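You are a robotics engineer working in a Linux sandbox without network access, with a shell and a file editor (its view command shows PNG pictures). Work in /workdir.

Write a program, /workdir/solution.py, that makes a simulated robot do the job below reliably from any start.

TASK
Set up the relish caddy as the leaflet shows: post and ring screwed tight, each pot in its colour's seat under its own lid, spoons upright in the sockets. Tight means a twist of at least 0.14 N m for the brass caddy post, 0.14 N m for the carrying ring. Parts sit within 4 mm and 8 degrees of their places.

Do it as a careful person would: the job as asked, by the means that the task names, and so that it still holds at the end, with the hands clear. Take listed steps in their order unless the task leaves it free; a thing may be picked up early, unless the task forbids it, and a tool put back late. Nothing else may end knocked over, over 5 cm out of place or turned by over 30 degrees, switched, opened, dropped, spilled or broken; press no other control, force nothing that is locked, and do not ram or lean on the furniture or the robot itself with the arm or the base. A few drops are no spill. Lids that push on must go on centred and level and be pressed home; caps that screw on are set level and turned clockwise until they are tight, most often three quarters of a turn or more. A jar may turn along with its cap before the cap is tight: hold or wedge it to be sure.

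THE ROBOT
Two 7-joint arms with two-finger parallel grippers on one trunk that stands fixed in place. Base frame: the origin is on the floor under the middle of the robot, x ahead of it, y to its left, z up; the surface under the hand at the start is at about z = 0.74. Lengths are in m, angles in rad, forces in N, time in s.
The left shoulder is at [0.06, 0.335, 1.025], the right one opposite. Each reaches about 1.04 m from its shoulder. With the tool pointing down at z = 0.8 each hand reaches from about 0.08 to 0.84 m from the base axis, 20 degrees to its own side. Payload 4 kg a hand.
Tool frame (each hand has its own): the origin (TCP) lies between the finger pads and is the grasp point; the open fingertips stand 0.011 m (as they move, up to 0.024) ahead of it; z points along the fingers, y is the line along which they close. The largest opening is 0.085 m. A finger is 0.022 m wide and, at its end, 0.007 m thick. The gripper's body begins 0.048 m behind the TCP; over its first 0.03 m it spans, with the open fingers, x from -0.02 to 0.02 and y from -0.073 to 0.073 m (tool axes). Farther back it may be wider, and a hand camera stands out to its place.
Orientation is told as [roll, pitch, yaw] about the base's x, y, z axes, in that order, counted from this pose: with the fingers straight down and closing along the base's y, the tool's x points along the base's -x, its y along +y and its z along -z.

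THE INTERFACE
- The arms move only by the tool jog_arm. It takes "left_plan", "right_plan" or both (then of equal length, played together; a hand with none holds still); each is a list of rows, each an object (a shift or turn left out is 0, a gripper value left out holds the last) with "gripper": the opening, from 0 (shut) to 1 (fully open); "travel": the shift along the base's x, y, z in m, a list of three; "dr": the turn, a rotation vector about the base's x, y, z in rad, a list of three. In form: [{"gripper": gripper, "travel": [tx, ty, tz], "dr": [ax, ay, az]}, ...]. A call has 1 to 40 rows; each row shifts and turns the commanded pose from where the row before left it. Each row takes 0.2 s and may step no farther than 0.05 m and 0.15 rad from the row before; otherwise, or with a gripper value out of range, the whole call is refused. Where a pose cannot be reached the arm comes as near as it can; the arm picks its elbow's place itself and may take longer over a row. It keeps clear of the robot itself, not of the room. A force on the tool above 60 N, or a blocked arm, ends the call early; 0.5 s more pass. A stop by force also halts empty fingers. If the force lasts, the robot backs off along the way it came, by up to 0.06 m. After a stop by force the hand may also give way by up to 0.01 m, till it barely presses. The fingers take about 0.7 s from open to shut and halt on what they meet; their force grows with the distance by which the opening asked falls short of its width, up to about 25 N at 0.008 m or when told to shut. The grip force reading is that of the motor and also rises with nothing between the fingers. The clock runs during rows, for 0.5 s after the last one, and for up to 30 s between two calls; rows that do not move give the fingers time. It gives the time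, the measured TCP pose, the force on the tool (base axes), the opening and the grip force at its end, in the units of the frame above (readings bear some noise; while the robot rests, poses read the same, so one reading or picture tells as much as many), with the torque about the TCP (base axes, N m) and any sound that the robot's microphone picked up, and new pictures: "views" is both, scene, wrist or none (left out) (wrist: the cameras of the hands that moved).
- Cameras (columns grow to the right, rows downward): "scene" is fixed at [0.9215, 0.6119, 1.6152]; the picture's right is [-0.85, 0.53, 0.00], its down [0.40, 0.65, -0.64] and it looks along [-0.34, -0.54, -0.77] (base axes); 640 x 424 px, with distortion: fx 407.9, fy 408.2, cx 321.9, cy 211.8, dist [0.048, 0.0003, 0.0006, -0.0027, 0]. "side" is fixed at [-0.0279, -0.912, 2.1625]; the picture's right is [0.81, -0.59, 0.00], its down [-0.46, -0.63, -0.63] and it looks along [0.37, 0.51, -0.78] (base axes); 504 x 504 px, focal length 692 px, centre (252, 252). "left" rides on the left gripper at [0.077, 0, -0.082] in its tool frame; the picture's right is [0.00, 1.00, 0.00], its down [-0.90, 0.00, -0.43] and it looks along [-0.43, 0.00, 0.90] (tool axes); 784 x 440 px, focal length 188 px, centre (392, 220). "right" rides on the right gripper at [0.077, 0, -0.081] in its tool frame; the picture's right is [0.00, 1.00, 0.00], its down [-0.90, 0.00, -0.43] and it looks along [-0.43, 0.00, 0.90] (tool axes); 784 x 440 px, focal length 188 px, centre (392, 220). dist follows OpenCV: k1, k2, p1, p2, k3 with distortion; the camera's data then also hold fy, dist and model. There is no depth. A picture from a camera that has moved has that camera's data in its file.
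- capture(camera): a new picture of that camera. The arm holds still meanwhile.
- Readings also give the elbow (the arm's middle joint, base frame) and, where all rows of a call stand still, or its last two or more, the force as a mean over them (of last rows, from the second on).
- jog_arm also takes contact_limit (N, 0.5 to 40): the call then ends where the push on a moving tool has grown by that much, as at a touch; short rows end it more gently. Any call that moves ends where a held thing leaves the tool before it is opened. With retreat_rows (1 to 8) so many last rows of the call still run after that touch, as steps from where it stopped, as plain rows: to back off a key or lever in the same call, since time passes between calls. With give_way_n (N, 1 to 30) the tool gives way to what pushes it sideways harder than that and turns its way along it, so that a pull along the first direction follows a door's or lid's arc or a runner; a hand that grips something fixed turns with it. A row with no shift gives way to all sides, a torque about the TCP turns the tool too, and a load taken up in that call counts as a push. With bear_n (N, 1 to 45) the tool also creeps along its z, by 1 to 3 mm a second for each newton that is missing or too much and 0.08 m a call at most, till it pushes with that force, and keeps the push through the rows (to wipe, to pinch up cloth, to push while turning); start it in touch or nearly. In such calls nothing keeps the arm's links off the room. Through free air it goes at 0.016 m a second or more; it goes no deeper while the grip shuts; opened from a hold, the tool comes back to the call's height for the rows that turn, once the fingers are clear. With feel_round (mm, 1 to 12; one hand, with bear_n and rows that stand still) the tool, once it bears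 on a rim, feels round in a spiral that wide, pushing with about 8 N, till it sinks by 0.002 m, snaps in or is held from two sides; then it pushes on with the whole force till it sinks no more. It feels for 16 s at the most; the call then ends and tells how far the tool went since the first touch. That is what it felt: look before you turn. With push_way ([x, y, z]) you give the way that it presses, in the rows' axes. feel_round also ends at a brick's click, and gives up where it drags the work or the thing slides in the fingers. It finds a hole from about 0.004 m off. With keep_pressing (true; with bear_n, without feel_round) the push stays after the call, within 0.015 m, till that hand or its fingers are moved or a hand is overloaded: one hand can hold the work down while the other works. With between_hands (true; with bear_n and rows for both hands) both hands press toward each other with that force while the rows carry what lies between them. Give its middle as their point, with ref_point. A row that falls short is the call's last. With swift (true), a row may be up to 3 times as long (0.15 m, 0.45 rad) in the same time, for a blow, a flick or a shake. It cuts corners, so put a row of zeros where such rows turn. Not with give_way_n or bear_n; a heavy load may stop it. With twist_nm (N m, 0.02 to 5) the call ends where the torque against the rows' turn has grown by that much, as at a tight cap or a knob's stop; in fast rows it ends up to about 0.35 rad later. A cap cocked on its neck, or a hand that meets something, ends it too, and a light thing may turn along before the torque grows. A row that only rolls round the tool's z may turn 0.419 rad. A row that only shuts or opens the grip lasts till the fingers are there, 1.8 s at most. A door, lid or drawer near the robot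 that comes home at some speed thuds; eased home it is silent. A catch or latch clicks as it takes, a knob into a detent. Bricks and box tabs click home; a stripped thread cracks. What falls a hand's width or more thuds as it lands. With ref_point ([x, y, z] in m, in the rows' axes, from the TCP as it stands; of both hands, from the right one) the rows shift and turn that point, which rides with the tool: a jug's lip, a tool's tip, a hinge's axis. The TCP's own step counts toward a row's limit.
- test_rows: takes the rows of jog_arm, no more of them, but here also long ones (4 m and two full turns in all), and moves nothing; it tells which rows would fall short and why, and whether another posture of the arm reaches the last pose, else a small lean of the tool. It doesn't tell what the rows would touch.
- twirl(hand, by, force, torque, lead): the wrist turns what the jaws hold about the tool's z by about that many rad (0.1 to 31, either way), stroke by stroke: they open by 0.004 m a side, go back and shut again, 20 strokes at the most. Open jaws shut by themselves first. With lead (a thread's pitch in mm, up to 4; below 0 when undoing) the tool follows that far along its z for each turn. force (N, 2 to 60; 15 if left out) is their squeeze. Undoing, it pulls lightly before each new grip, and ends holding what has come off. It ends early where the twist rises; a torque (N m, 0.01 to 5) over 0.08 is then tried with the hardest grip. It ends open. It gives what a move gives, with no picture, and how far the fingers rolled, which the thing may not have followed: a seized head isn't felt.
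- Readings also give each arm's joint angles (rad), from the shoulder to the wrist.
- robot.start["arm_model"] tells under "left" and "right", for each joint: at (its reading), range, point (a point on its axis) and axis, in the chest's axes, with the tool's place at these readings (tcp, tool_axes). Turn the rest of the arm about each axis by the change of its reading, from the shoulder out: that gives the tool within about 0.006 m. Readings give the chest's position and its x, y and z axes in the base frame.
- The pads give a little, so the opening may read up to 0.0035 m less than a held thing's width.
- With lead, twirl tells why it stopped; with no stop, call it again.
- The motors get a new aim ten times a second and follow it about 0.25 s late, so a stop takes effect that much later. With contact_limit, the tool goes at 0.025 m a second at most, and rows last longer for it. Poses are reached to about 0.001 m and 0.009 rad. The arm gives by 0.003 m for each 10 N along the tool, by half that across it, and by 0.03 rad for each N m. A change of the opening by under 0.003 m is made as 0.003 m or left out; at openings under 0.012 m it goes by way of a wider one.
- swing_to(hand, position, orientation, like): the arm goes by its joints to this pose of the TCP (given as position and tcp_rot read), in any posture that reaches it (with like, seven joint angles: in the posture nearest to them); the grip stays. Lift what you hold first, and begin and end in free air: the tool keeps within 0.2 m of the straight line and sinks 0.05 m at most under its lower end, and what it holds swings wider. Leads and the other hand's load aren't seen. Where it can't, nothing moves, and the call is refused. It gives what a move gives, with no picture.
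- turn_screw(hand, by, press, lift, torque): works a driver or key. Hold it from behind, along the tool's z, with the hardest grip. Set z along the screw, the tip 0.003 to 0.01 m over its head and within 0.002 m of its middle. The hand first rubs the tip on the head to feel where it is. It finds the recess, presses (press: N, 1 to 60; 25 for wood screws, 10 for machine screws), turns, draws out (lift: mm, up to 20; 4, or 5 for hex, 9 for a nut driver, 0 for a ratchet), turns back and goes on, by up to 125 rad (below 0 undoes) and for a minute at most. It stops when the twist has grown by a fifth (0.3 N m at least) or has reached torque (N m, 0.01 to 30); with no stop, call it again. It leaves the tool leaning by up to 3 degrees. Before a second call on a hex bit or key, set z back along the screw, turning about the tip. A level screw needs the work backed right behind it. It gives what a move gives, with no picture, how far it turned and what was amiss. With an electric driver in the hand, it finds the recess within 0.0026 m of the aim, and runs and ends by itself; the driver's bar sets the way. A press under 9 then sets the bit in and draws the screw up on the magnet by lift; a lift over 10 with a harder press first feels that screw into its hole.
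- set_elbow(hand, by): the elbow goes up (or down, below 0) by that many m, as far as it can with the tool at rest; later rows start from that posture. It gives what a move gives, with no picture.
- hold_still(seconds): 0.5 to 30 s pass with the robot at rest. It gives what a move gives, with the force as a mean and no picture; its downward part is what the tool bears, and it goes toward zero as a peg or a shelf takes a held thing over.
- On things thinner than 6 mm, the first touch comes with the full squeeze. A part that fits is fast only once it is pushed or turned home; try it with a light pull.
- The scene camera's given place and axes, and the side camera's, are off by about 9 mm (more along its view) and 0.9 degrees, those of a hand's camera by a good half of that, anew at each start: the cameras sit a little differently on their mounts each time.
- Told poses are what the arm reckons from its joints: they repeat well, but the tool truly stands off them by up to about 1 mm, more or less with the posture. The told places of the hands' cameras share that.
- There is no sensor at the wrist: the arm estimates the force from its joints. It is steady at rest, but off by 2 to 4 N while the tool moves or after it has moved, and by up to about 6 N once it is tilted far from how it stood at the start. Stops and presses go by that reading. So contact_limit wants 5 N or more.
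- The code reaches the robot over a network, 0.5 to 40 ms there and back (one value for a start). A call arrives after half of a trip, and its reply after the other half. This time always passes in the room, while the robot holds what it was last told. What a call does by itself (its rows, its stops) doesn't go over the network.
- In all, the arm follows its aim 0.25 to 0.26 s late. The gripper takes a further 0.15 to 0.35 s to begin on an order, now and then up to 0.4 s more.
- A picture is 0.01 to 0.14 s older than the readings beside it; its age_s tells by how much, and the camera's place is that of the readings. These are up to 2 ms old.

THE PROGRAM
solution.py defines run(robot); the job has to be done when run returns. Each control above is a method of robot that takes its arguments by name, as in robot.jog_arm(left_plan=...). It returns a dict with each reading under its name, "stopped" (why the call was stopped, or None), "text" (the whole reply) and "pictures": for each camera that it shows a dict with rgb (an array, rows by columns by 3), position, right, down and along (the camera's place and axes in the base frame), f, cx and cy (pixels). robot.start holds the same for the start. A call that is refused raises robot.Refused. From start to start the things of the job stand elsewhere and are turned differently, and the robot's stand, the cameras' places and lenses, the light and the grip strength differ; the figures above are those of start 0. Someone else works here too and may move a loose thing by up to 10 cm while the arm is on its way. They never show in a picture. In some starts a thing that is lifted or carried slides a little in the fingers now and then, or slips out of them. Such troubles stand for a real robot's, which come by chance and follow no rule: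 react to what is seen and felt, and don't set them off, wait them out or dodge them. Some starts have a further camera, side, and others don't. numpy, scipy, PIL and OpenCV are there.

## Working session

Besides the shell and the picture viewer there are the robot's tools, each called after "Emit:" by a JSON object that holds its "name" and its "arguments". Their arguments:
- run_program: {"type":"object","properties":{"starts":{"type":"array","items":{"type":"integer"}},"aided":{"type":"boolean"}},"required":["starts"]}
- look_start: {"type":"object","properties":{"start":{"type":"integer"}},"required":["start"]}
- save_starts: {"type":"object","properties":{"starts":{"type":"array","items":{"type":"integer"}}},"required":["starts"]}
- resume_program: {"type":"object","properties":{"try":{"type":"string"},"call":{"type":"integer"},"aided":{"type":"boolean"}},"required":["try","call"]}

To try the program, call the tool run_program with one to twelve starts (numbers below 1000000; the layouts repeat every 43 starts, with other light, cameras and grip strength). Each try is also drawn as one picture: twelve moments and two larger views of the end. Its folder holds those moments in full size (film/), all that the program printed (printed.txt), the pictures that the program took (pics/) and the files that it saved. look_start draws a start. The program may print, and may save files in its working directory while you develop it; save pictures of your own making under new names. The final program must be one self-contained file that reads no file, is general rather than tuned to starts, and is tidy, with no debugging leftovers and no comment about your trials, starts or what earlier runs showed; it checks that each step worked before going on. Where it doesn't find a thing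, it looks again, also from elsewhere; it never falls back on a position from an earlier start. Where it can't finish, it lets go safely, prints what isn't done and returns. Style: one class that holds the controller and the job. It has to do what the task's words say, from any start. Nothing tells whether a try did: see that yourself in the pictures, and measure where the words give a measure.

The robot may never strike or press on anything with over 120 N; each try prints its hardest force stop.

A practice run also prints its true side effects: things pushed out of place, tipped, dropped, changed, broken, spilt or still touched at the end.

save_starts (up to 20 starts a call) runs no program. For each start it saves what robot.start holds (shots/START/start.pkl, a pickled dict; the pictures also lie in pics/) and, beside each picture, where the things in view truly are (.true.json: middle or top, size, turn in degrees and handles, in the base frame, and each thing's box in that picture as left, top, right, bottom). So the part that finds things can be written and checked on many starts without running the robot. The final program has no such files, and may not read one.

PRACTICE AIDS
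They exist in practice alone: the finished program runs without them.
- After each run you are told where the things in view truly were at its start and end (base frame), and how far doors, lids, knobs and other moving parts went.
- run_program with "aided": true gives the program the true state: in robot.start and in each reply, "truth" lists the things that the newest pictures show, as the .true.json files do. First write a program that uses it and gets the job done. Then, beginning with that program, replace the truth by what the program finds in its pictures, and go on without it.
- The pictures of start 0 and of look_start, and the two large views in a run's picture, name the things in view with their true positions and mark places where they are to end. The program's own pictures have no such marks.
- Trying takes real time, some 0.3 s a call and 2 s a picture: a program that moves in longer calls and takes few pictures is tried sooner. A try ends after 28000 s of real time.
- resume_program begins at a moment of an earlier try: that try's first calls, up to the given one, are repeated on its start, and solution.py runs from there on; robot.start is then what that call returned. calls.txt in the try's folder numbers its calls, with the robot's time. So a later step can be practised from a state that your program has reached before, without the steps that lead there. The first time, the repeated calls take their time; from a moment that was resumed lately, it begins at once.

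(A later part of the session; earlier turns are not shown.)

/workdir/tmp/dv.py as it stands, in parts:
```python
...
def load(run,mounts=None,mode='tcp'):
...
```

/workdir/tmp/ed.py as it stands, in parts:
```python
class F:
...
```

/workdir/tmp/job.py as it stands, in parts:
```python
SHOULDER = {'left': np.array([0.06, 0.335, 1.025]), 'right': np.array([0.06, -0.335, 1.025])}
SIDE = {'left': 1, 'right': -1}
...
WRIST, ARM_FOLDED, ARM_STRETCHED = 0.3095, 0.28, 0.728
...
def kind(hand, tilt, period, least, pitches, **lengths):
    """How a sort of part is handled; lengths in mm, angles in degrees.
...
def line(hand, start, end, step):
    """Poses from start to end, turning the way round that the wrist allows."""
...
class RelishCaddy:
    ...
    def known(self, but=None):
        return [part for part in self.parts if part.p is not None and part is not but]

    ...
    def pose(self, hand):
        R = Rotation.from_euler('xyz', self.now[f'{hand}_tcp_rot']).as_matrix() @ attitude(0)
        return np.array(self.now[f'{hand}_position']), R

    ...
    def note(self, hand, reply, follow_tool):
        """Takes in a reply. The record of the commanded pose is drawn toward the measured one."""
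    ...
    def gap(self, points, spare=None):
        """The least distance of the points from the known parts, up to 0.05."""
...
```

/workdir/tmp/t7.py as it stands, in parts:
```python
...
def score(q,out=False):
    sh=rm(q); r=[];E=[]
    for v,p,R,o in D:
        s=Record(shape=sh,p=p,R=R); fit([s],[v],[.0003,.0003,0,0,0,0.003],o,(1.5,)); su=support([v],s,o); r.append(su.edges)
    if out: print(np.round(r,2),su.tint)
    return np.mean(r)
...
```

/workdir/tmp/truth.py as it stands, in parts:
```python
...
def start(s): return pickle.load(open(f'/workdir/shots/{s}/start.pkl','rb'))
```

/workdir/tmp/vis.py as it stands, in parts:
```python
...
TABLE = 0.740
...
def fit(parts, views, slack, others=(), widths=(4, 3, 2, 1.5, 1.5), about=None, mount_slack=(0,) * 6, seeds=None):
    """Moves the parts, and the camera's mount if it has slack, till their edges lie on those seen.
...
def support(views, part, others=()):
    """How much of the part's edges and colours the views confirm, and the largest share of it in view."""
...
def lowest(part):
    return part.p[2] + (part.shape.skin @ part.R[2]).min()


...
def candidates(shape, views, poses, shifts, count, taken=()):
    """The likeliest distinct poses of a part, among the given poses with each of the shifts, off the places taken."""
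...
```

```bash
cd /workdir; cat tmp/devblock.py; cat tmp/build.py; cat tmp/dw.py; cat tmp/dig.py; cat tmp/ed.py
```

```text
# ---- practice-only logging ----
import pickle, time, traceback, random
TRUE = {'foot': 'caddy foot', 'turntable': 'caddy turntable', 'post': 'brass caddy post', 'ring': 'carrying ring'}
def tname(n): return TRUE.get(n) or ('relish spoon' if 'spoon' in n else n.replace(' pot', ' relish pot').replace(' lid', ' pot lid'))
def r1(v): return '[' + ' '.join('%.1f' % x for x in v) + ']'
LOG = open('log.txt', 'w')
def log(*a): print(*a, file=LOG, flush=True)
class Spy:
    def __init__(s, robot): s.r = robot; s.start = robot.start; s.Refused = robot.Refused; s.n = 0; s.truth = robot.start.get('truth'); s.pic = None; s.live = None
    def __getattr__(s, k):
        def call(**kw):
            s.n += 1
            out = getattr(s.r, k)(**kw)
            s.live = out.get('truth')
            if k == 'capture': s.truth = out.get('truth'); s.pic = out['pictures'][kw['camera']]
            elif k != 'test_rows':
                t = ' | '.join(l for l in out['text'].split('\n') if l and not l.startswith(('left_', 'right_', 'chest', 'time_s')) and 'joints allow' not in l and 'changed by as much' not in l)
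                if t: log('   |', s.n, k, t[:260])
            return out
        return call
class Dev(RelishCaddy):
    shots = property(lambda s: s.__dict__.setdefault('_f', None) or s.__dict__.update(_f=open('shots.pkl', 'wb')) or s._f)
    def err(s, part):
        T = [t for t in s.robot.truth or [] if t['name'] == tname(part.name) and 'rack' not in part.name]
        if not T or part.p is None: return ''
        c = middle(part)
        t = min(T, key=lambda t: np.linalg.norm(c - t['centre']))
        e = ' err' + r1((c - t['centre']) * 1000)
        tl = np.degrees(np.arccos(np.clip(part.R[2, 2], -1, 1)))
        if t['tilt'] or tl > .5: e += ' tilt %.1f/true %s' % (tl, t['tilt'])
        if part.kind.period and part.kind is not SPOON: e += ' dyaw %.1f' % wrap(bearing(part.R[:, 0]) - t['yaw'], part.kind.period)
        return e
    def say(s, *a): log('%d %.0fs' % (s.robot.n, s.now['time_s']), *a)
    def look(s, hand):
        v = super().look(hand); pic = dict(s.robot.pic); pic['rgb'] = cv2.imencode('.png', pic['rgb'])[1]
        pickle.dump(dict(n=s.robot.n, poses={h: (*s.pose(h), s.opening(h)) for h in SHOULDER}, loads={h: L and (L.part.name, L.p, L.R) for h, L in s.load.items()}, berths=[p.berth for p in s.parts], pic=pic, hand=hand, tcp=v.p, opening=s.opening(hand), mount=dict(vars(s.mounts[hand])), truth=s.robot.truth,
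                            parts=[(p.name, p.p, p.R, p.mounted) for p in s.parts], state=s.state()), s.shots); s.shots.flush()
        return v
    def state(s): return pickle.dumps(([dict({k: v for k, v in vars(p).items() if k not in ('shape', 'kind')}, full=p.kind is SPOON and lowest(Record(shape=p.shape, p=np.zeros(3), R=np.eye(3))) < .01) for p in s.parts], {h: vars(m) for h, m in s.mounts.items()}, s.aim, s.tray_spots))
    def adopt(s, part, match, *a):
        old = part.p; ok = super().adopt(part, match, *a); sc = match.score
        if hasattr(sc, 'edges'):
            d = '' if old is None else ' d%.1f' % (1000 * np.linalg.norm(match.p - old))
            s.say('    ', traceback.extract_stack()[-2].name, part.name, 'ok' if ok else 'NOT', '%.2f/%.2f/%.2f' % (sc.edges, sc.tint, sc.share) + d + s.err(Record(name=part.name, kind=part.kind, p=match.p, R=match.R)))
        elif not ok: s.say('     NOTHING', part.name)
        return ok
    def report(s, part, match):
        sc = match.score
        if not hasattr(sc, 'edges'): return s.say('     NOTHING', part.name)
        s.say('    ', traceback.extract_stack()[-2].name, part.name, '%.2f/%.2f/%.2f' % (sc.edges, sc.tint, sc.share), 'd' + r1(1000 * (middle(match, part.kind) - middle(part))), s.err(Record(name=part.name, kind=part.kind, p=match.p, R=match.R)))
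    states = {}
    def install(s, part):
        s.states[s.robot.n] = s.state(); pickle.dump(s.states, open('states.pkl', 'wb'))
        if UNTIL and UNTIL in part.name: raise RuntimeError('until')
        try: super().install(part)
        except RuntimeError as e:
            if not DROP or part.kind.hand == 'left': raise
            print('SKIP', e); s.say('  SKIP', e); s.drop_everything(); part.done = True
            if part.p is None: part.p = np.array([0.3, -0.6, 0.74])
            if part.kind is POT: lid = s.lids[COLOURS.index(part.name.split()[0])]; lid.done = True
    def classify(s, part):
        super().classify(part); s.say('  FOUND', part.name, r1(middle(part) * 1000), 'mounted' if part.mounted else 'fallen' if part.fallen else 'standing', 'cpu', round(time.process_time()))
        s.states[s.robot.n] = s.state(); pickle.dump(s.states, open('states.pkl', 'wb'))
    def calibrate(s, hand, parts, views):
        ok = super().calibrate(hand, parts, views); m = s.mounts[hand]
        s.say('calibrate', hand, ok, r1((m.p - MOUNT_PLACE) * 1000), np.round(np.degrees(rotation_vector(m.R @ MOUNT_AXES.T)), 2), s.err(parts[1])); return ok
    def close_on(s, hand, part, width):
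        ok = super().close_on(hand, part, width)
        if part.fallen or not ok: s.say('  GRASP', part.name, hand, ok, s.opening(hand), 'yaw %.0f tilt %.0f z %.4f' % (yaw_of(hand, s.aim[hand][1]), -np.degrees(np.arcsin(s.aim[hand][1][2, 0])), s.aim[hand][0][2]))
        return ok
    dropped = set()
    def travel(s, hand, p, R, opening=None):
        L = s.load[hand]
        if L and L.part.name not in s.dropped and any(k in L.part.name for k in DROP):
            s.dropped.add(L.part.name); s.armed = True
        return super().travel(hand, p, R, opening)
    armed = False
    def follow(s, hand, poses, opening=None, **lim):
        if s.armed and len(poses) > 4:
            s.armed = False; rnd = random.Random(str(s.aim['left'][0]) + str(s.robot.n)); k = rnd.randint(1, min(len(poses) - 1, 36)); rows = []; p, R = s.aim[hand]
            for q, Q in poses[:k + 2]:
                rows.append({'travel': (q - p).tolist(), 'dr': rotation_vector(Q @ R.T).tolist()}); p, R = q, Q
            rows[max(0, k - 2)]['gripper'] = min(1, (s.opening(hand) + .02) / .085)
            s.note(hand, s.robot.jog_arm(**{hand + '_plan': rows}), True); s.say('  INJECT drop', s.load[hand].part.name, r1(middle(s.load[hand].part) * 1000), k, len(poses))
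            super().follow(hand, [s.aim[hand]] * 2); super().follow(hand, [s.aim[hand]], 0); return False
        ok = super().follow(hand, poses, opening, **lim); L = s.load[hand]
        if L and s.robot.live and s.opening(hand) > .002:
            T = [t for t in s.robot.live if t['name'] == tname(L.part.name)]; p, R = s.pose(hand)
            if T:
                t = min(T, key=lambda t: np.linalg.norm(p - t['centre'])); q = (t['centre'] - p) @ R * 1000
                if not hasattr(L, 'q'): L.q = q
                if np.linalg.norm(q - L.q) > 2.5: s.say('  SLID', L.part.name, r1(q - L.q), 'tilt', t['tilt'], 'at', t['centre']); L.q = q
        fn = [f.name for f in traceback.extract_stack()]
        if 'contact_limit' in lim and ('gather' in fn or 'put_down' in fn): s.say('  touch', 'free' if ok else 'stop', r1((poses[-1][0] - s.pose(hand)[0]) * 1000), 'F', s.now[hand + '_wrist_force'])
        elif 'contact_limit' in lim and (L or not ok) and not (ok and L and L.part.p[2] > TABLE + L.part.kind.seat + .005): s.say('  lower', 'free' if ok else 'stop', L and L.part is not s.foot and r1((L.part.p - s.place_of(L.part)) * 1000), 'F', s.now[hand + '_wrist_force'], 'o', s.opening(hand))
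        elif not ok and 'twist_nm' not in lim: s.say('  SHORT', hand, r1((poses[-1][0] - s.pose(hand)[0]) * 1000), s.now[hand + '_joint angles'], 'o', s.opening(hand))
        return ok
    def inspect(s): return True if DROP else super().inspect()
    def screw(s, part):
        if not QUICK: return super().screw(part)
        s.rest('right'); s.load['left'] = None; part.tight = True; globals()['THREAD_TURNS'] = 0; RING.seat = 0.149
def _trace(name):
    f = getattr(Dev, name)
    def g(s, *a, **k):
        s.say(name, *[x.name for x in a if hasattr(x, 'name')]); return f(s, *a, **k)
    setattr(Dev, name, g)
for _n in TRACED: _trace(_n)
def restore(job, state):
    parts, mounts, job.aim, job.tray_spots = pickle.loads(state)
    for p, d in zip(job.parts, parts):
        vars(p).update(d)
        if d['full']: p.shape = spoon_model()
    if job.rack.p is not None: job.rack.shape = rack_model()
    job.mounts = {h: Record(**m) for h, m in mounts.items()}
def run(robot):
    t0 = time.time(); job = Dev(Spy(robot))
    try:
        if STATE:
            restore(job, __import__('base64').b64decode(STATE[1])); job.robot.n = STATE[0]; job.prepare = lambda: None
            job.dropped = {p.name for p in job.parts if p.fallen}
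        job.run()
    except Exception: traceback.print_exc(file=__import__('sys').stdout)
    print('real', round(time.time() - t0), 'cpu', round(time.process_time()), 'MB', __import__('resource').getrusage(0).ru_maxrss // 1000)
"""build.py [dev] [drop=pot,lid] [quick] [from=RUNDIR:CALL]"""
import sys
d='/workdir/tmp/'
s=open(d+'vis.py').read().rstrip()+'\n\n\n'+open(d+'job.py').read()
open(d+'clean.py','w').write(s)
A=dict((a.split('=')+[''])[:2] for a in sys.argv[1:])
if 'dev' in A:
    names=[n for n in 'pick set_in screw find_again present confirm settle_foot gather put_down inspect'.split() if 'def %s('%n in s]
    state=None
    if 'from' in A:
        import pickle,base64
        run,call=A['from'].split(':')
        st=pickle.load(open('/workdir/runs/%s/states.pkl'%run,'rb')); n=max(k for k in st if k<=int(call)); print('resume at call',n)
        state=(n,base64.b64encode(st[n]).decode())
    s+='\nUNTIL=%r'%A.get('until')+'\nSTATE=%r\nTRACED=%r\nDROP=%r\nQUICK=%r'%(state,names,[k for k in A.get('drop','').split(',') if k],'quick' in A)+open(d+'devblock.py').read()
open('/workdir/solution.py','w').write(s)
import sys,pickle; sys.path.insert(0,'/workdir/tmp')
from clean import *
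from dv import draw,sheet
import time
import dv,clean
for k in('visible_edges','cells'): setattr(dv,k,getattr(clean,k))
class FR: 
    start={'left_position':[0,0,0],'right_position':[0,0,0],'left_tcp_rot':[0,0,0],'right_tcp_rot':[0,0,0]}
TRUE = {'foot': 'caddy foot', 'turntable': 'caddy turntable', 'post': 'brass caddy post', 'ring': 'carrying ring'}
def tname(n): return TRUE.get(n) or ('relish spoon' if 'spoon' in n else n.replace(' pot', ' relish pot').replace(' lid', ' pot lid'))
def shots(run):
    f=open(f'/workdir/runs/{run}/shots.pkl','rb'); out=[]
    try:
        while True:
            x=pickle.load(f); out+=x if isinstance(x,list) else [x]
    except Exception: return {s['n']:s for s in out}
def scene(s):
    job=RelishCaddy(FR); pic=dict(s['pic']); pic['rgb']=cv2.imdecode(pic['rgb'],1)
    v=make_view(pic,s['tcp'],Record(**s['mount'])); blank_out_fingers(v,v.p,v.R,s['opening'],v.mount.margin); v.rgb=pic['rgb'][:356]; v.truth=s['truth']
    for p,(n,q,R,m) in zip(job.parts,s['parts']):
        p.p,p.R,p.mounted=q,R,m
        if p.kind is SPOON and q is not None and q[2]>0.75: p.shape=spoon_model()
    if job.rack.p is not None: job.rack.shape=rack_model()
    for p,b in zip(job.parts,s.get('berths',())): p.berth=b
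    for h,L in s.get('loads',{}).items():
        if L:
            job.load[h]=Record(part=byname(job,L[0]),p=L[1],R=L[2])
            if h!=s['hand']: blank_out_fingers(v,*s['poses'][h],3)
    if 'poses' in s: job.pose=lambda h:s['poses'][h][:2]; job.opening=lambda h:s['poses'][h][2]
    return job,v
def err(v,part,m=None):
    m=m or part; T=[t for t in v.truth if t['name']==tname(part.name)]
    if not T: return None
    c=m.p+m.R[:,2]*part.kind.top/2; t=min(T,key=lambda t:np.linalg.norm(c-t['centre']))
    return np.round(np.r_[(c-t['centre'])*1000,wrap(bearing(m.R[:,0])-t['yaw'],part.kind.period or 360)*bool(part.kind.period)],1)
def byname(job,n): return [p for p in job.parts if p.name==n][0]
import sys,re,glob
lim=float(sys.argv[2]) if len(sys.argv)>2 else 3.2
for d in sorted(glob.glob('/workdir/runs/%s*'%sys.argv[1])):
    print('==',d.split('/')[-1])
    for l in open(d+'/log.txt'):
        l=l.rstrip(); show=False
        m=re.search(r'err\[([^\]]*)\]',l)
        if m and max(abs(float(x)) for x in m.group(1).split())>lim and not (' seek ' in l and int(l.split()[0])<25) and 'still_there spoon' not in l: show=True
        m=re.search(r'lower \w+ \[([^\]]*)\]',l)
        if m and abs(float(m.group(1).split()[2]))>2.5 and 'foot' not in l: show=True
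        if re.search(r'NOT|find_again|gather|put_down|SLID|lower stop None|FOUND|SKIP|GRASP|INJECT|seek_fallen|SHORT|calibrate \w+ False',l) or not re.match(r'\d+ \d+s',l): show=True
        if 'torque grew' in l or 'rose to the torque' in l: show=False
        if show: print(re.sub(r' +',' ',l)[:135])
class F:
    def __init__(s,n): s.p='/workdir/tmp/'+n; s.s=open(s.p).read()
    def __call__(s,a,b):
        assert s.s.count(a)==1,(s.s.count(a),a); s.s=s.s.replace(a,b); open(s.p,'w').write(s.s)
```

```bash
cd /workdir; grep -n -E "SHORT|gather|put_down|GRASP|FOUND|pick|set_in" runs/018_start7/log.txt | cut -c1-170 | head -50; grep -c . runs/018_start7/calls.txt; tail -5 runs/018_start7/calls.txt | cut -c1-200
```

```text
18:32 93s pick turntable
22:40 102s set_in turntable
28:55 180s   FOUND turntable [599.4 363.6 792.9] fallen cpu 297
31:57 207s gather turntable
34:61 221s   GRASP turntable left True 0.0279 yaw 299 tilt -1 z 0.8098
35:62 222s put_down
39:71 243s   FOUND turntable [616.4 482.8 761.5] standing cpu 305
42:73 253s pick turntable
46:81 262s set_in turntable
53:96 287s pick post
57:104 296s set_in post
62:115 344s   FOUND post [648.5 306.6 759.2] fallen cpu 365
63:115 344s gather post
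66:119 361s   GRASP post left True 0.0256 yaw 121 tilt -45 z 0.7700
67:120 362s put_down
71:128 381s   FOUND post [617.5 482.9 791.0] standing cpu 366
72:128 381s pick post
76:136 390s set_in post
78:137 397s   SHORT left [7.0 -95.6 -16.0] [0.628, 1.398, 2.018, 1.22, 1.58, -2.051, -3.06] o 0.0256
79:137 397s put_down
83:145 412s   FOUND post [616.7 482.0 791.0] standing cpu 367
84:145 412s pick post
88:153 421s set_in post
90:154 428s   SHORT left [6.6 -95.8 -15.4] [0.635, 1.384, 1.986, 1.213, 1.611, -2.026, -3.061] o 0.0256
91:154 428s put_down
95:162 443s   FOUND post [617.7 482.3 791.0] standing cpu 369
96:162 443s pick post
100:170 452s set_in post
102:171 459s   SHORT left [6.4 -95.3 -16.0] [0.654, 1.325, 1.881, 1.211, 1.705, -1.948, -3.06] o 0.0252
103:171 459s put_down
107:179 474s   FOUND post [616.8 482.4 791.0] standing cpu 370
108:179 474s pick post
112:187 483s set_in post
114:188 490s   SHORT left [7.9 -95.7 -15.4] [0.632, 1.4, 2.016, 1.22, 1.587, -2.051, -3.058] o 0.0256
115:188 490s put_down
119:196 505s   FOUND post [617.7 482.5 791.0] standing cpu 372
120:196 505s pick post
124:204 513s set_in post
126:205 520s   SHORT left [6.8 -95.6 -15.4] [0.641, 1.365, 1.951, 1.208, 1.642, -2.004, -3.056] o 0.0256
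127:205 520s put_down
131:213 535s   FOUND post [617.2 482.1 791.0] standing cpu 373
132:213 535s pick post
136:221 544s set_in post
138:222 550s   SHORT left [8.0 -96.4 -15.7] [0.63, 1.4, 2.019, 1.222, 1.581, -2.053, -3.06] o 0.0256
139:222 550s put_down
143:230 565s   FOUND post [617.5 481.4 791.0] standing cpu 374
144:230 565s pick post
148:238 574s set_in post
150:239 581s   SHORT left [6.6 -95.5 -15.7] [0.628, 1.4, 2.021, 1.213, 1.58, -2.053, -3.06] o 0.0252
151:239 581s put_down
248
244 594.7 s jog_arm
245 594.7 s capture
246 596.7 s jog_arm
247 596.7 s capture
248 602.4 s jog_arm
```

```bash
cd /workdir; python3 - <<'E'
import pickle
s=pickle.load(open('shots/0/start.pkl','rb'))
print(s.keys())
import pprint
pprint.pprint(s['arm_model'],width=200,compact=True)
E
ls runs/018_start7
```

```text
dict_keys(['stopped', 'text', 'time_s', 'left_position', 'left_tcp_rot', 'left_wrist_force', 'left_torque', 'left_opening', 'left_finger_force', 'left_joint angles', 'left_elbow', 'right_position', 'right_tcp_rot', 'right_wrist_force', 'right_torque', 'right_opening', 'right_finger_force', 'right_joint angles', 'right_elbow', 'chest position', 'chest axes', 'pictures', 'arm_model'])
{'left': {'at': [0.04503, 0.58538, -0.63495, 1.29748, 0.34139, 1.36589, 2.47313],
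          'axis': [[0.0, 0.0, -1.0], [0.045, 0.999, 0.0], [0.552, -0.0248, 0.8335], [0.5301, 0.782, -0.3278], [0.7688, -0.6063, -0.2034], [0.6193, 0.7852, 0.0], [0.0001, -0.0001, -1.0]],
          'point': [[0.06, 0.33, -0.1284], [0.0602, 0.3354, 0.0], [0.1767, 0.3365, 0.1753], [0.2894, 0.3263, 0.3528], [0.4463, 0.1949, 0.3125], [0.5276, 0.1306, 0.2909], [0.5275, 0.1304, 0.1235]],
          'range': [[-3.05433, 3.05433], [-2.19911, 2.19911], [-3.05433, 3.05433], [0.03491, 2.53073], [-3.05433, 3.05433], [-2.04204, 2.04204], [-3.05433, 3.05433]],
          'slides': [False, False, False, False, False, False, False],
          'tcp': [0.5275, 0.1304, -0.0186],
          'tool_axes': [[-1.0, -0.0007, -0.0001], [-0.0007, 1.0, -0.0001], [0.0001, -0.0001, -1.0]]},
 'right': {'at': [-0.64787, 0.59376, -1.4186, 1.40988, 0.58713, 1.61932, 2.43421],
           'axis': [[0.0, 0.0, 1.0], [0.6035, 0.7974, 0.0], [-0.4461, 0.3376, -0.8289], [-0.5618, 0.6152, 0.553], [-0.7592, -0.6491, -0.0492], [-0.6498, 0.7601, -0.0003], [-0.0007, -0.0002, 1.0]],
           'point': [[0.06, -0.33, -0.1284], [0.0568, -0.3343, 0.0], [0.1468, -0.4104, 0.1744], [0.237, -0.4775, 0.3523], [0.3917, -0.3383, 0.3661], [0.472, -0.2694, 0.3713],
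                     [0.472, -0.2692, 0.2038]],
           'range': [[-3.05433, 3.05433], [-2.19911, 2.19911], [-3.05433, 3.05433], [0.03491, 2.53073], [-3.05433, 3.05433], [-2.04204, 2.04204], [-3.05433, 3.05433]],
           'slides': [False, False, False, False, False, False, False],
           'tcp': [0.4721, -0.2692, 0.0618],
           'tool_axes': [[-1.0, 0.0001, -0.0007], [0.0001, 1.0, 0.0002], [0.0007, 0.0002, -1.0]]}}
calls.txt
film
film.png
log.txt
pics
printed.txt
shots.pkl
solution.py
states.pkl
```

```bash
cd /workdir; python3 tmp/dig.py 018_start4 | cut -c1-150 | head -50; python3 tmp/dig.py 018_start5 | cut -c1-150 | head -42
```

```text
== 018_start4
41 106s INJECT drop turntable [600.4 291.0 888.6] 10 22
43 109s find_again turntable
47 113s seek_fallen turntable ok 0.42/0.81/1.00 err[-1.0 0.8 0.0] tilt 18.1/true 18 dyaw 0.1
51 146s seek_fallen turntable ok 0.70/1.00/0.97 err[-0.4 1.0 -0.1] tilt 18.2/true 18 dyaw 0.1
51 146s FOUND turntable [605.6 374.0 790.9] fallen cpu 207
53 161s track foot NOT 0.06/0.31/0.93 d10.9 err[79.7 -36.8 0.5]
53 161s find_again foot
59 169s gather turntable
63 177s GRASP turntable left True 0.028 yaw 32 tilt -15 z 0.8078
64 179s put_down
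68 188s find_again turntable
72 192s seek_fallen turntable ok 0.73/0.96/1.00 err[-0.7 0.7 0.5] dyaw -0.2
72 192s FOUND turntable [616.3 462.7 761.5] standing cpu 215
 | 103 jog_arm heard: thud
103 250s INJECT drop post [620.3 267.5 894.2] 14 40
105 253s find_again post
109 259s seek_fallen post ok 0.56/0.99/1.00 err[-0.5 0.0 0.3] tilt 86.5/true 87
113 292s seek_fallen post ok 0.56/0.96/1.00 err[-0.5 0.2 0.7] tilt 87.8/true 87
113 292s FOUND post [617.5 336.2 757.7] fallen cpu 263
113 292s gather post
117 309s GRASP post left True 0.0255 yaw 105 tilt -45 z 0.7707
118 310s put_down
119 318s SLID post [-2.4 -1.1 -0.5] tilt 0 at [0.619, 0.463, 0.827]
122 323s find_again post
126 329s seek_fallen post ok 0.60/0.99/1.00 err[-0.5 0.8 -0.3] tilt 0.6/true 0
126 329s FOUND post [617.5 463.8 791.0] standing cpu 283
156 403s measure_load ring NOT 0.45/0.98/0.22 d0.4 err[-0.1 1.2 0.8] dyaw -1.1
 | 157 jog_arm heard: thud
157 408s INJECT drop ring [515.3 239.2 962.5] 21 36
159 410s find_again ring
163 419s seek_fallen ring ok 0.46/0.99/0.39 err[-11.7 -125.7 -21.7] tilt 3.2/true 0 dyaw 41.2
167 445s seek_fallen ring ok 0.48/0.72/0.42 err[-6.6 -131.4 -29.4] tilt 2.7/true 0 dyaw 56.5
167 445s FOUND ring [511.4 115.6 768.0] standing cpu 311
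167 445s gather ring
172 459s put_down
 | 173 jog_arm stopped in row 4 (left hand): the held thing left the tool; the commanded pose is now the measured one
173 460s SHORT left [106.2 348.2 -62.7] [0.093, 0.679, -0.581, 1.527, 0.401, 1.061, 1.171] o 0.0
175 463s find_again ring
179 468s seek_fallen ring NOT 0.45/0.97/0.30 err[121.3 -164.1 17.2] tilt 108.5/true 97 dyaw -11.1
183 497s seek_fallen ring ok 0.54/0.99/1.00 err[0.2 -0.4 2.1] tilt 96.8/true 97 dyaw 0.1
187 531s seek_fallen ring ok 0.59/0.96/1.00 err[0.4 0.4 1.9] tilt 93.3/true 97 dyaw -0.1
187 531s FOUND ring [418.4 303.4 747.9] fallen cpu 394
187 531s gather ring
193 554s GRASP ring right True 0.0441 yaw -158 tilt -45 z 0.7628
194 555s put_down
194 555s put_down
== 018_start5
41 104s INJECT drop turntable [619.5 273.8 888.6] 11 23
43 106s find_again turntable
47 110s seek_fallen turntable ok 0.70/0.96/1.00 err[1.0 1.1 0.6] tilt 21.0/true 21 dyaw 0.2
51 143s seek_fallen turntable ok 0.72/1.00/0.94 err[1.0 1.3 0.2] tilt 20.9/true 21 dyaw 0.3
51 143s FOUND turntable [636.0 343.3 795.2] fallen cpu 107
53 158s gather turntable
57 172s GRASP turntable left True 0.028 yaw 301 tilt 0 z 0.8118
58 174s put_down
62 185s find_again turntable
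66 193s seek_fallen turntable ok 0.49/1.00/1.00 err[0.5 1.4 0.6] dyaw -2.8
66 193s FOUND turntable [648.5 459.4 761.5] standing cpu 253
 | 97 jog_arm heard: thud
97 274s INJECT drop post [656.3 210.5 894.9] 21 40
99 276s find_again post
103 284s seek_fallen post ok 0.56/0.99/1.00 err[-0.2 0.9 1.8] tilt 87.1/true 87
107 317s seek_fallen post ok 0.56/0.99/1.00 err[0.3 1.3 1.3] tilt 85.5/true 87
107 317s FOUND post [714.3 240.3 753.3] fallen cpu 309
107 317s gather post
111 330s GRASP post left True 0.0256 yaw 21 tilt 0 z 0.7765
112 331s put_down
116 343s find_again post
120 351s seek_fallen post ok 0.59/0.99/1.00 err[0.5 1.3 1.1] tilt 86.8/true 87
120 351s FOUND post [650.5 459.3 757.1] fallen cpu 330
120 351s gather post
124 385s GRASP post left True 0.0259 yaw 195 tilt -45 z 0.7702
125 387s put_down
130 402s find_again post
134 407s seek_fallen post ok 0.66/0.99/1.00 err[-0.1 1.7 -0.3]
134 407s FOUND post [648.9 459.7 791.0] standing cpu 350
164 484s INJECT drop ring [599.1 136.0 961.5] 32 36
166 486s find_again ring
171 498s seek_fallen ring ok 0.61/0.87/0.73 err[-0.7 -2.2 3.1] tilt 81.9/true 84 dyaw -25.8
175 531s seek_fallen ring ok 0.62/0.99/1.00 err[0.5 1.0 -0.5] tilt 88.7/true 84 dyaw 1.1
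175 531s FOUND ring [614.5 249.0 749.5] fallen cpu 396
175 531s gather ring
180 548s GRASP ring left False 0.0 yaw 169 tilt -41 z 0.7957
182 551s find_again ring
186 559s seek_fallen ring ok 0.60/0.99/1.00 err[0.4 1.1 0.9] tilt 84.8/true 84 dyaw 1.3
186 559s FOUND ring [614.4 249.1 750.9] fallen cpu 416
186 559s gather ring
190 590s GRASP ring left False 0.0 yaw 169 tilt -43 z 0.7909
```

```bash
cd /workdir; grep -n -A12 "175 531s   FOUND" runs/018_start5/log.txt | cut -c1-220; ls runs/018_start5/film; tail -12 runs/018_start5/printed.txt | cut -c1-250
```

```text
102:175 531s   FOUND ring [614.5 249.0 749.5] fallen cpu 396
103-175 531s gather ring
104-177 544s   touch stop [11.3 0.7 -14.7] F [1.7, -0.6, 4.1]
105-178 546s   touch stop [19.5 2.0 -26.6] F [-0.3, 0.8, 1.8]
106-180 548s   GRASP ring left False 0.0 yaw 169 tilt -41 z 0.7957
107-182 551s find_again ring
108-186 559s      seek_fallen ring ok 0.60/0.99/1.00 err[0.4 1.1 0.9] tilt 84.8/true 84 dyaw 1.3
109-186 559s   FOUND ring [614.4 249.1 750.9] fallen cpu 416
110-186 559s gather ring
111-188 587s   touch stop [11.9 -0.7 -14.7] F [0.9, -0.2, 3.1]
112-189 588s   touch stop [19.1 -1.4 -22.4] F [-0.1, -0.1, 3.6]
113-190 590s   GRASP ring left False 0.0 yaw 169 tilt -43 z 0.7909
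114-192 593s find_again ring
00_0s.png
01_25s.png
02_56s.png
03_97s.png
04_158s.png
05_191s.png
06_268s.png
07_338s.png
08_452s.png
09_587s.png
10_717s.png
11_887s.png
Stopped: the ring does not go into its place
Not done: ring, yellow pot, blue pot, red pot, green pot, yellow lid, blue lid, red lid, green lid, spoon 1, spoon 2, spoon 3, spoon 4
real 1358 cpu 558 MB 264
```

View /workdir/runs/018_start5/film.png

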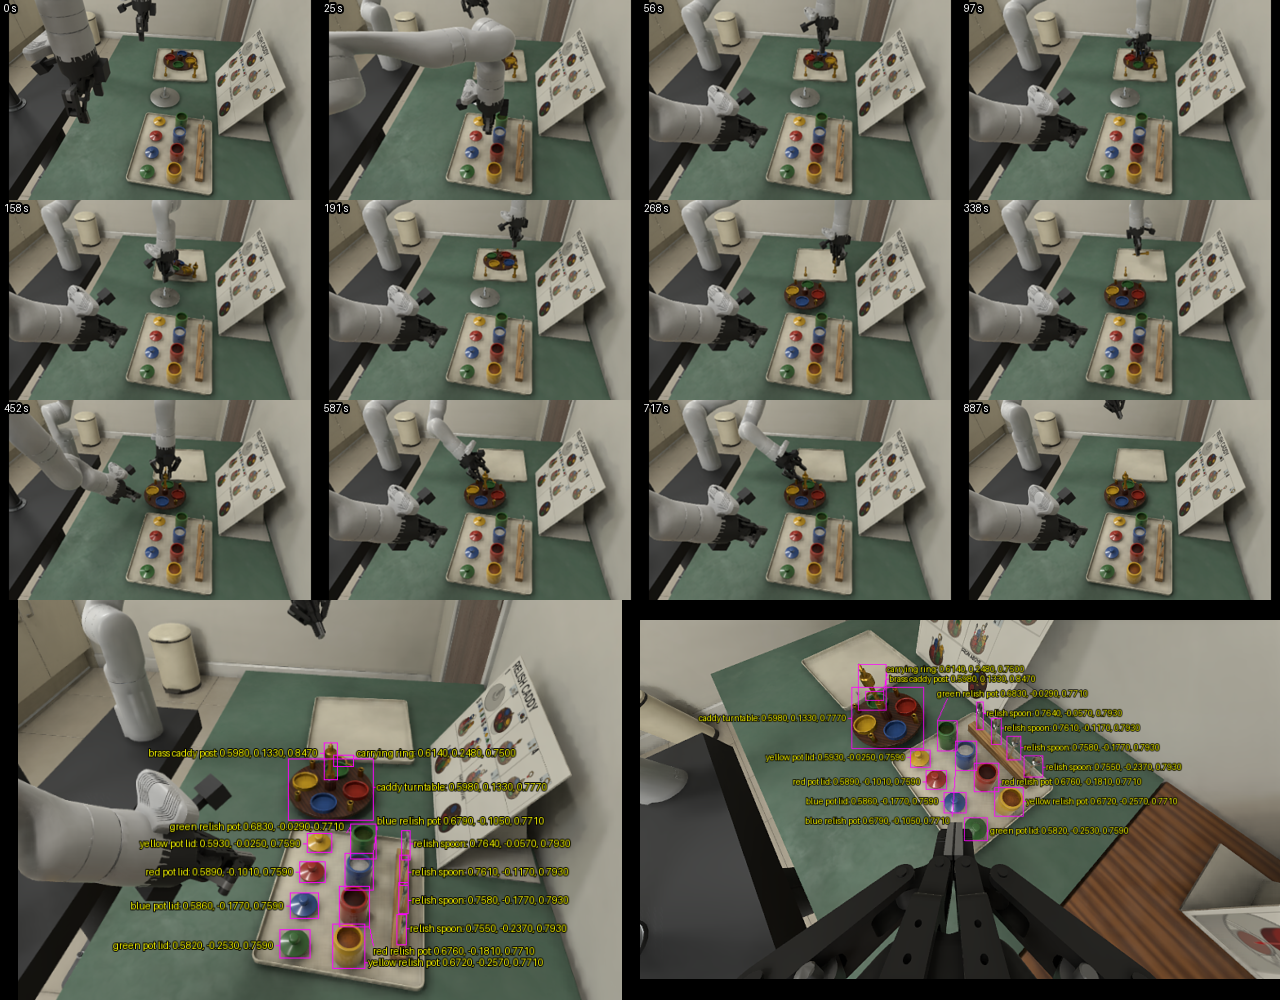

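```bash
cd /workdir; cat > tmp/t10.py <<'E'
import pickle,numpy as np,cv2
tiles=[]
for n in (0,3,6,9,12,15,18,21,24,27,30,33,36,39,42):
    s=pickle.load(open(f'shots/{n}/start.pkl','rb')); P=s['pictures']['scene']
    xs,ys=np.meshgrid(np.arange(1.0,0.1,-0.003),np.arange(0.9,-0.8,-0.003),indexing='ij')
    q=(np.dstack([xs,ys,0*xs+.74])-P['position'])@np.c_[P['right'],P['down'],P['along']]
    u=q[...,:2]/q[...,2:]; r2=(u**2).sum(-1,keepdims=True); k=P.get('dist',[0])[0]; u=u*(1+k*r2)*P['f']+[P['cx'],P['cy']]
    im=cv2.remap(P['rgb'],np.float32(u),None,cv2.INTER_LINEAR)
    for x in (0.3,0.4,0.5): cv2.line(im,(0,int((1-x)/.003)),(600,int((1-x)/.003)),(255,0,0),1)
    for y in (-0.5,0,0.5): cv2.line(im,(int((.9-y)/.003),0),(int((.9-y)/.003),600),(255,0,0),1)
    tiles.append(im)
cv2.imwrite('tmp/a.png',np.vstack([np.hstack(tiles[i:i+3]) for i in range(0,15,3)])[...,::-1])
E
python3 tmp/t10.py
```

```text
(no output)
```

View /workdir/tmp/a.png

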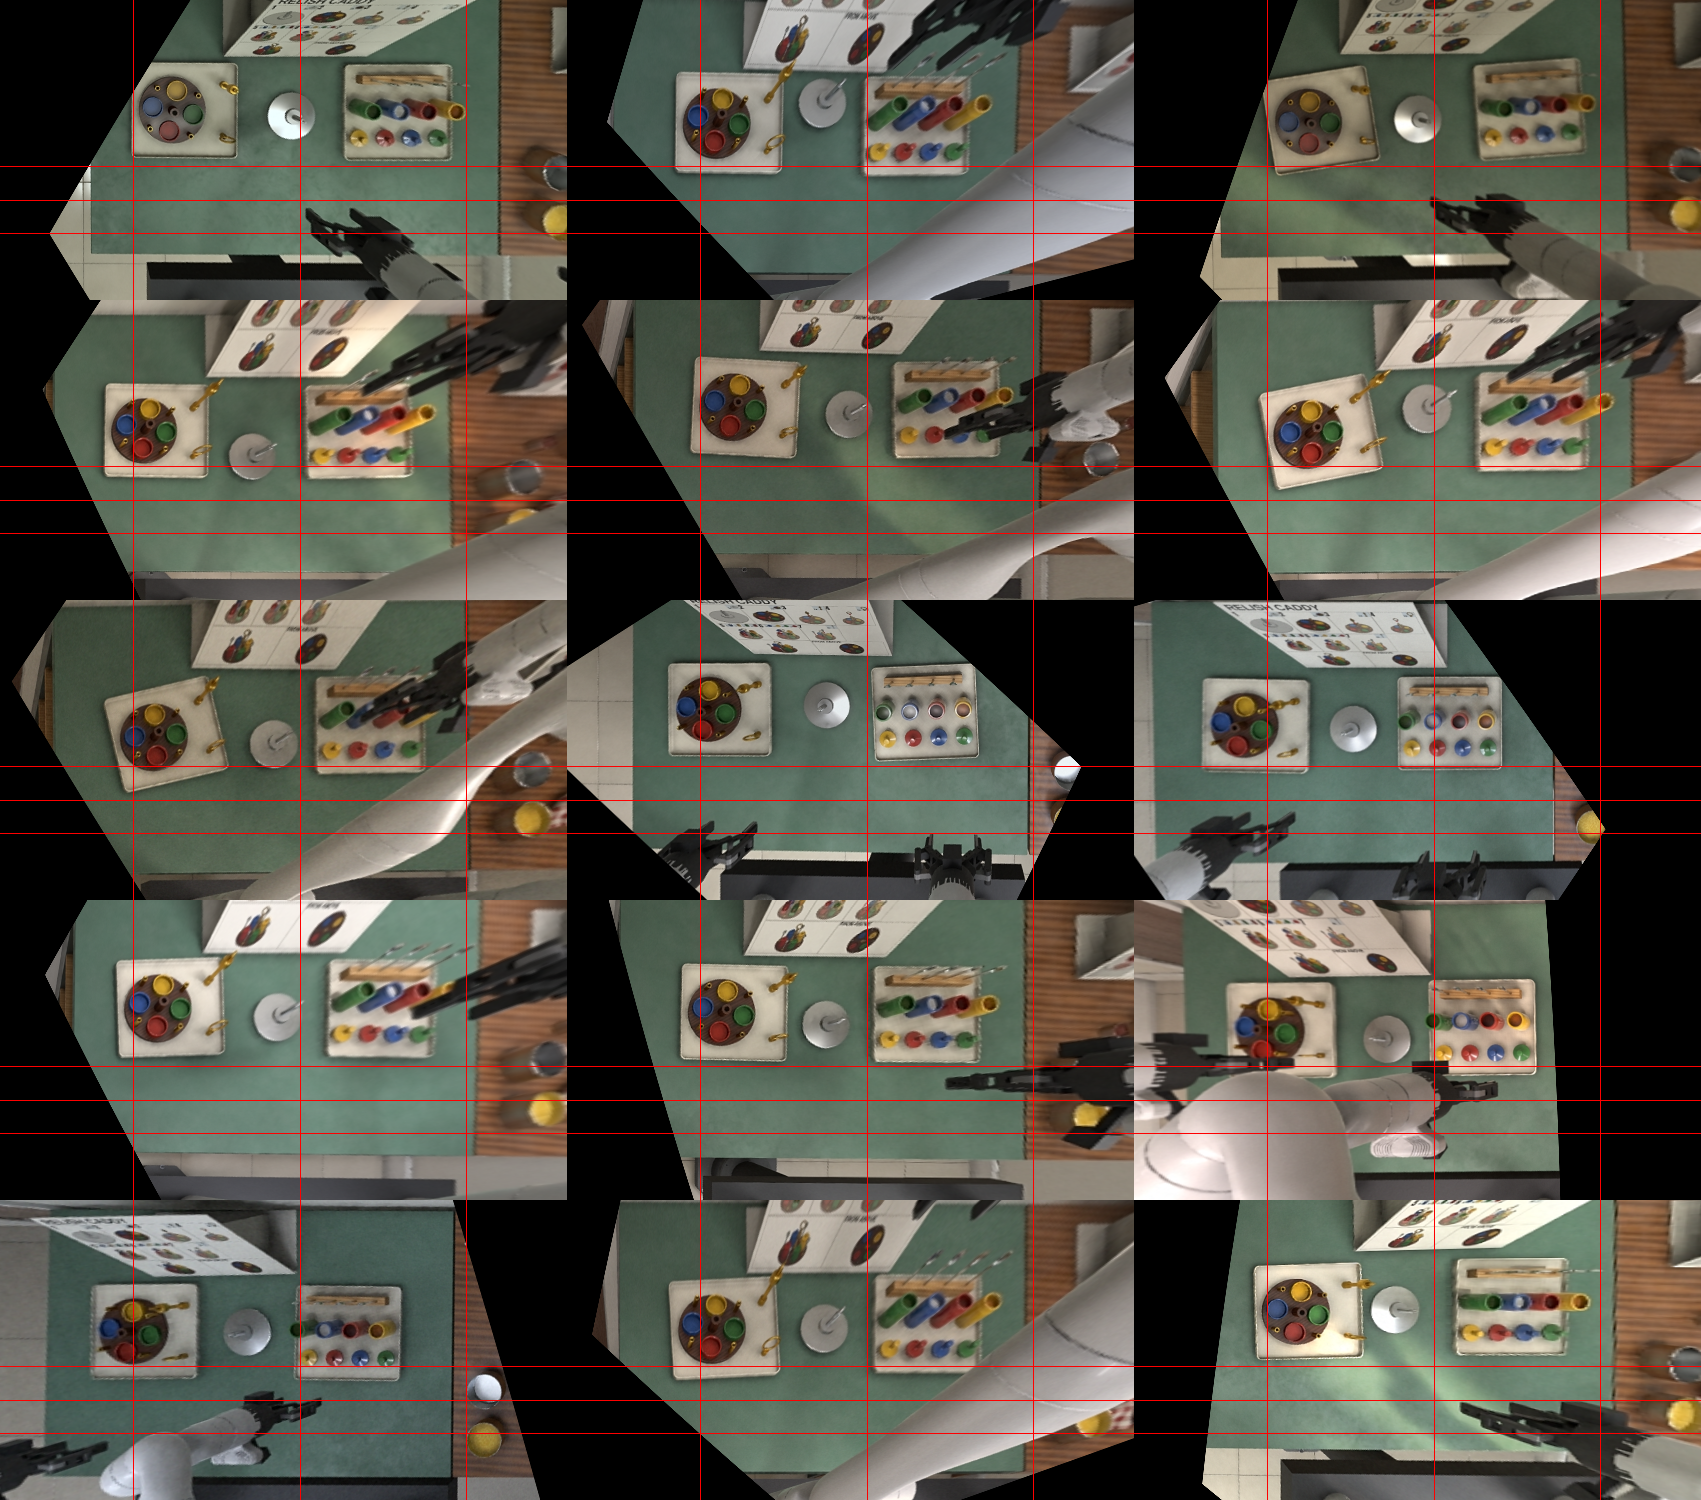

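```bash
cd /workdir; cp tmp/job.py tmp/job_v18.py; cp tmp/vis.py tmp/vis_v18.py; cat > tmp/e1.py <<'E'
import sys; sys.path.insert(0,'/workdir/tmp')
from ed import F
v=F('vis.py'); j=F('job.py')
v("score[np.linalg.norm((p + shifts - place)[:, :2], axis=1) < 0.015] = 0","score[np.linalg.norm(p + shifts - place, axis=1) < 0.015] = 0")
j("""        twins = [other.p for other in others if other.kind is part.kind]
        for guess in candidates(part.shape, views, poses, shifts, count, twins):
            fit([guess], views, slack, others, **options)
            guess.score = support(views, guess, others)
            if guess.score.merit > best.score.merit:
                best = guess
        return best
""","""        taken = [] if part.mounted else [other.p for other in others]
        for guess in candidates(part.shape, views, poses, shifts, count, taken):
            fit([guess], views, slack, others, **options)
            guess.score = support(views, guess, others)
            if guess.score.merit > best.score.merit and (part.mounted or self.has_room(part, guess)):
                best = guess
        return best

    def has_room(self, part, match):
        \"\"\"Whether a match for the part reaches into no other part, but for the end that is made to go into one.\"\"\"
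        body = part.shape.skin[part.shape.skin[:, 2] > part.kind.lead]
        apart = all(np.linalg.norm(match.p - other.p) > 0.01 for other in self.known(part))
        return apart and self.gap(match.p + body @ match.R.T, part) > -0.003
""")
j("""            if match.score.merit > best.score.merit and lowest(match) > TABLE - 0.004:
""","""            if match.score.merit > best.score.merit and match.score.share > 0.5 and lowest(match) > TABLE - 0.004:
""")
j("""        (start, S), load = self.aim[hand], self.load[hand]
        wide""","""        self.raise_elbow(hand)
        (start, S), load = self.aim[hand], self.load[hand]
        wide""")
j("""    def take_up_posture(self, hand):
""","""    def raise_elbow(self, hand):
        \"\"\"Brings back an elbow that has swung in toward the other arm.\"\"\"
        p, R = self.pose(hand)
        arm, elbow = p - WRIST * R[:, 2] - SHOULDER[hand], self.now[f'{hand}_elbow'] - SHOULDER[hand]
        if SIDE[hand] * np.cross(elbow, arm)[2] > 0.1 * np.linalg.norm(arm[:2]):
            self.note(hand, self.robot.set_elbow(hand=hand, by=0.3), False)

    def take_up_posture(self, hand):
""")
E
python3 tmp/e1.py; grep -n "girth" tmp/job.py
```

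```text
20:    held, girth: the same when it lies; depth: how far the fingertips pass that spot; play: extra opening.
22:    lengths.setdefault('girth', lengths['grasp'])
32:RING = kind('left', 0, 180, 0.45, (0, 96, 82, 110), top=56, seat=145, lead=5, grasp=(34, 5.5), girth=(34, 44),
35:           grasp=(38, 50), girth=(32, 50), depth=13, play=13)
37:           grasp=(25, 18), girth=(8, 49.5), depth=5, play=16)
593:        spot, width = sort.grasp if leaning else sort.girth
```

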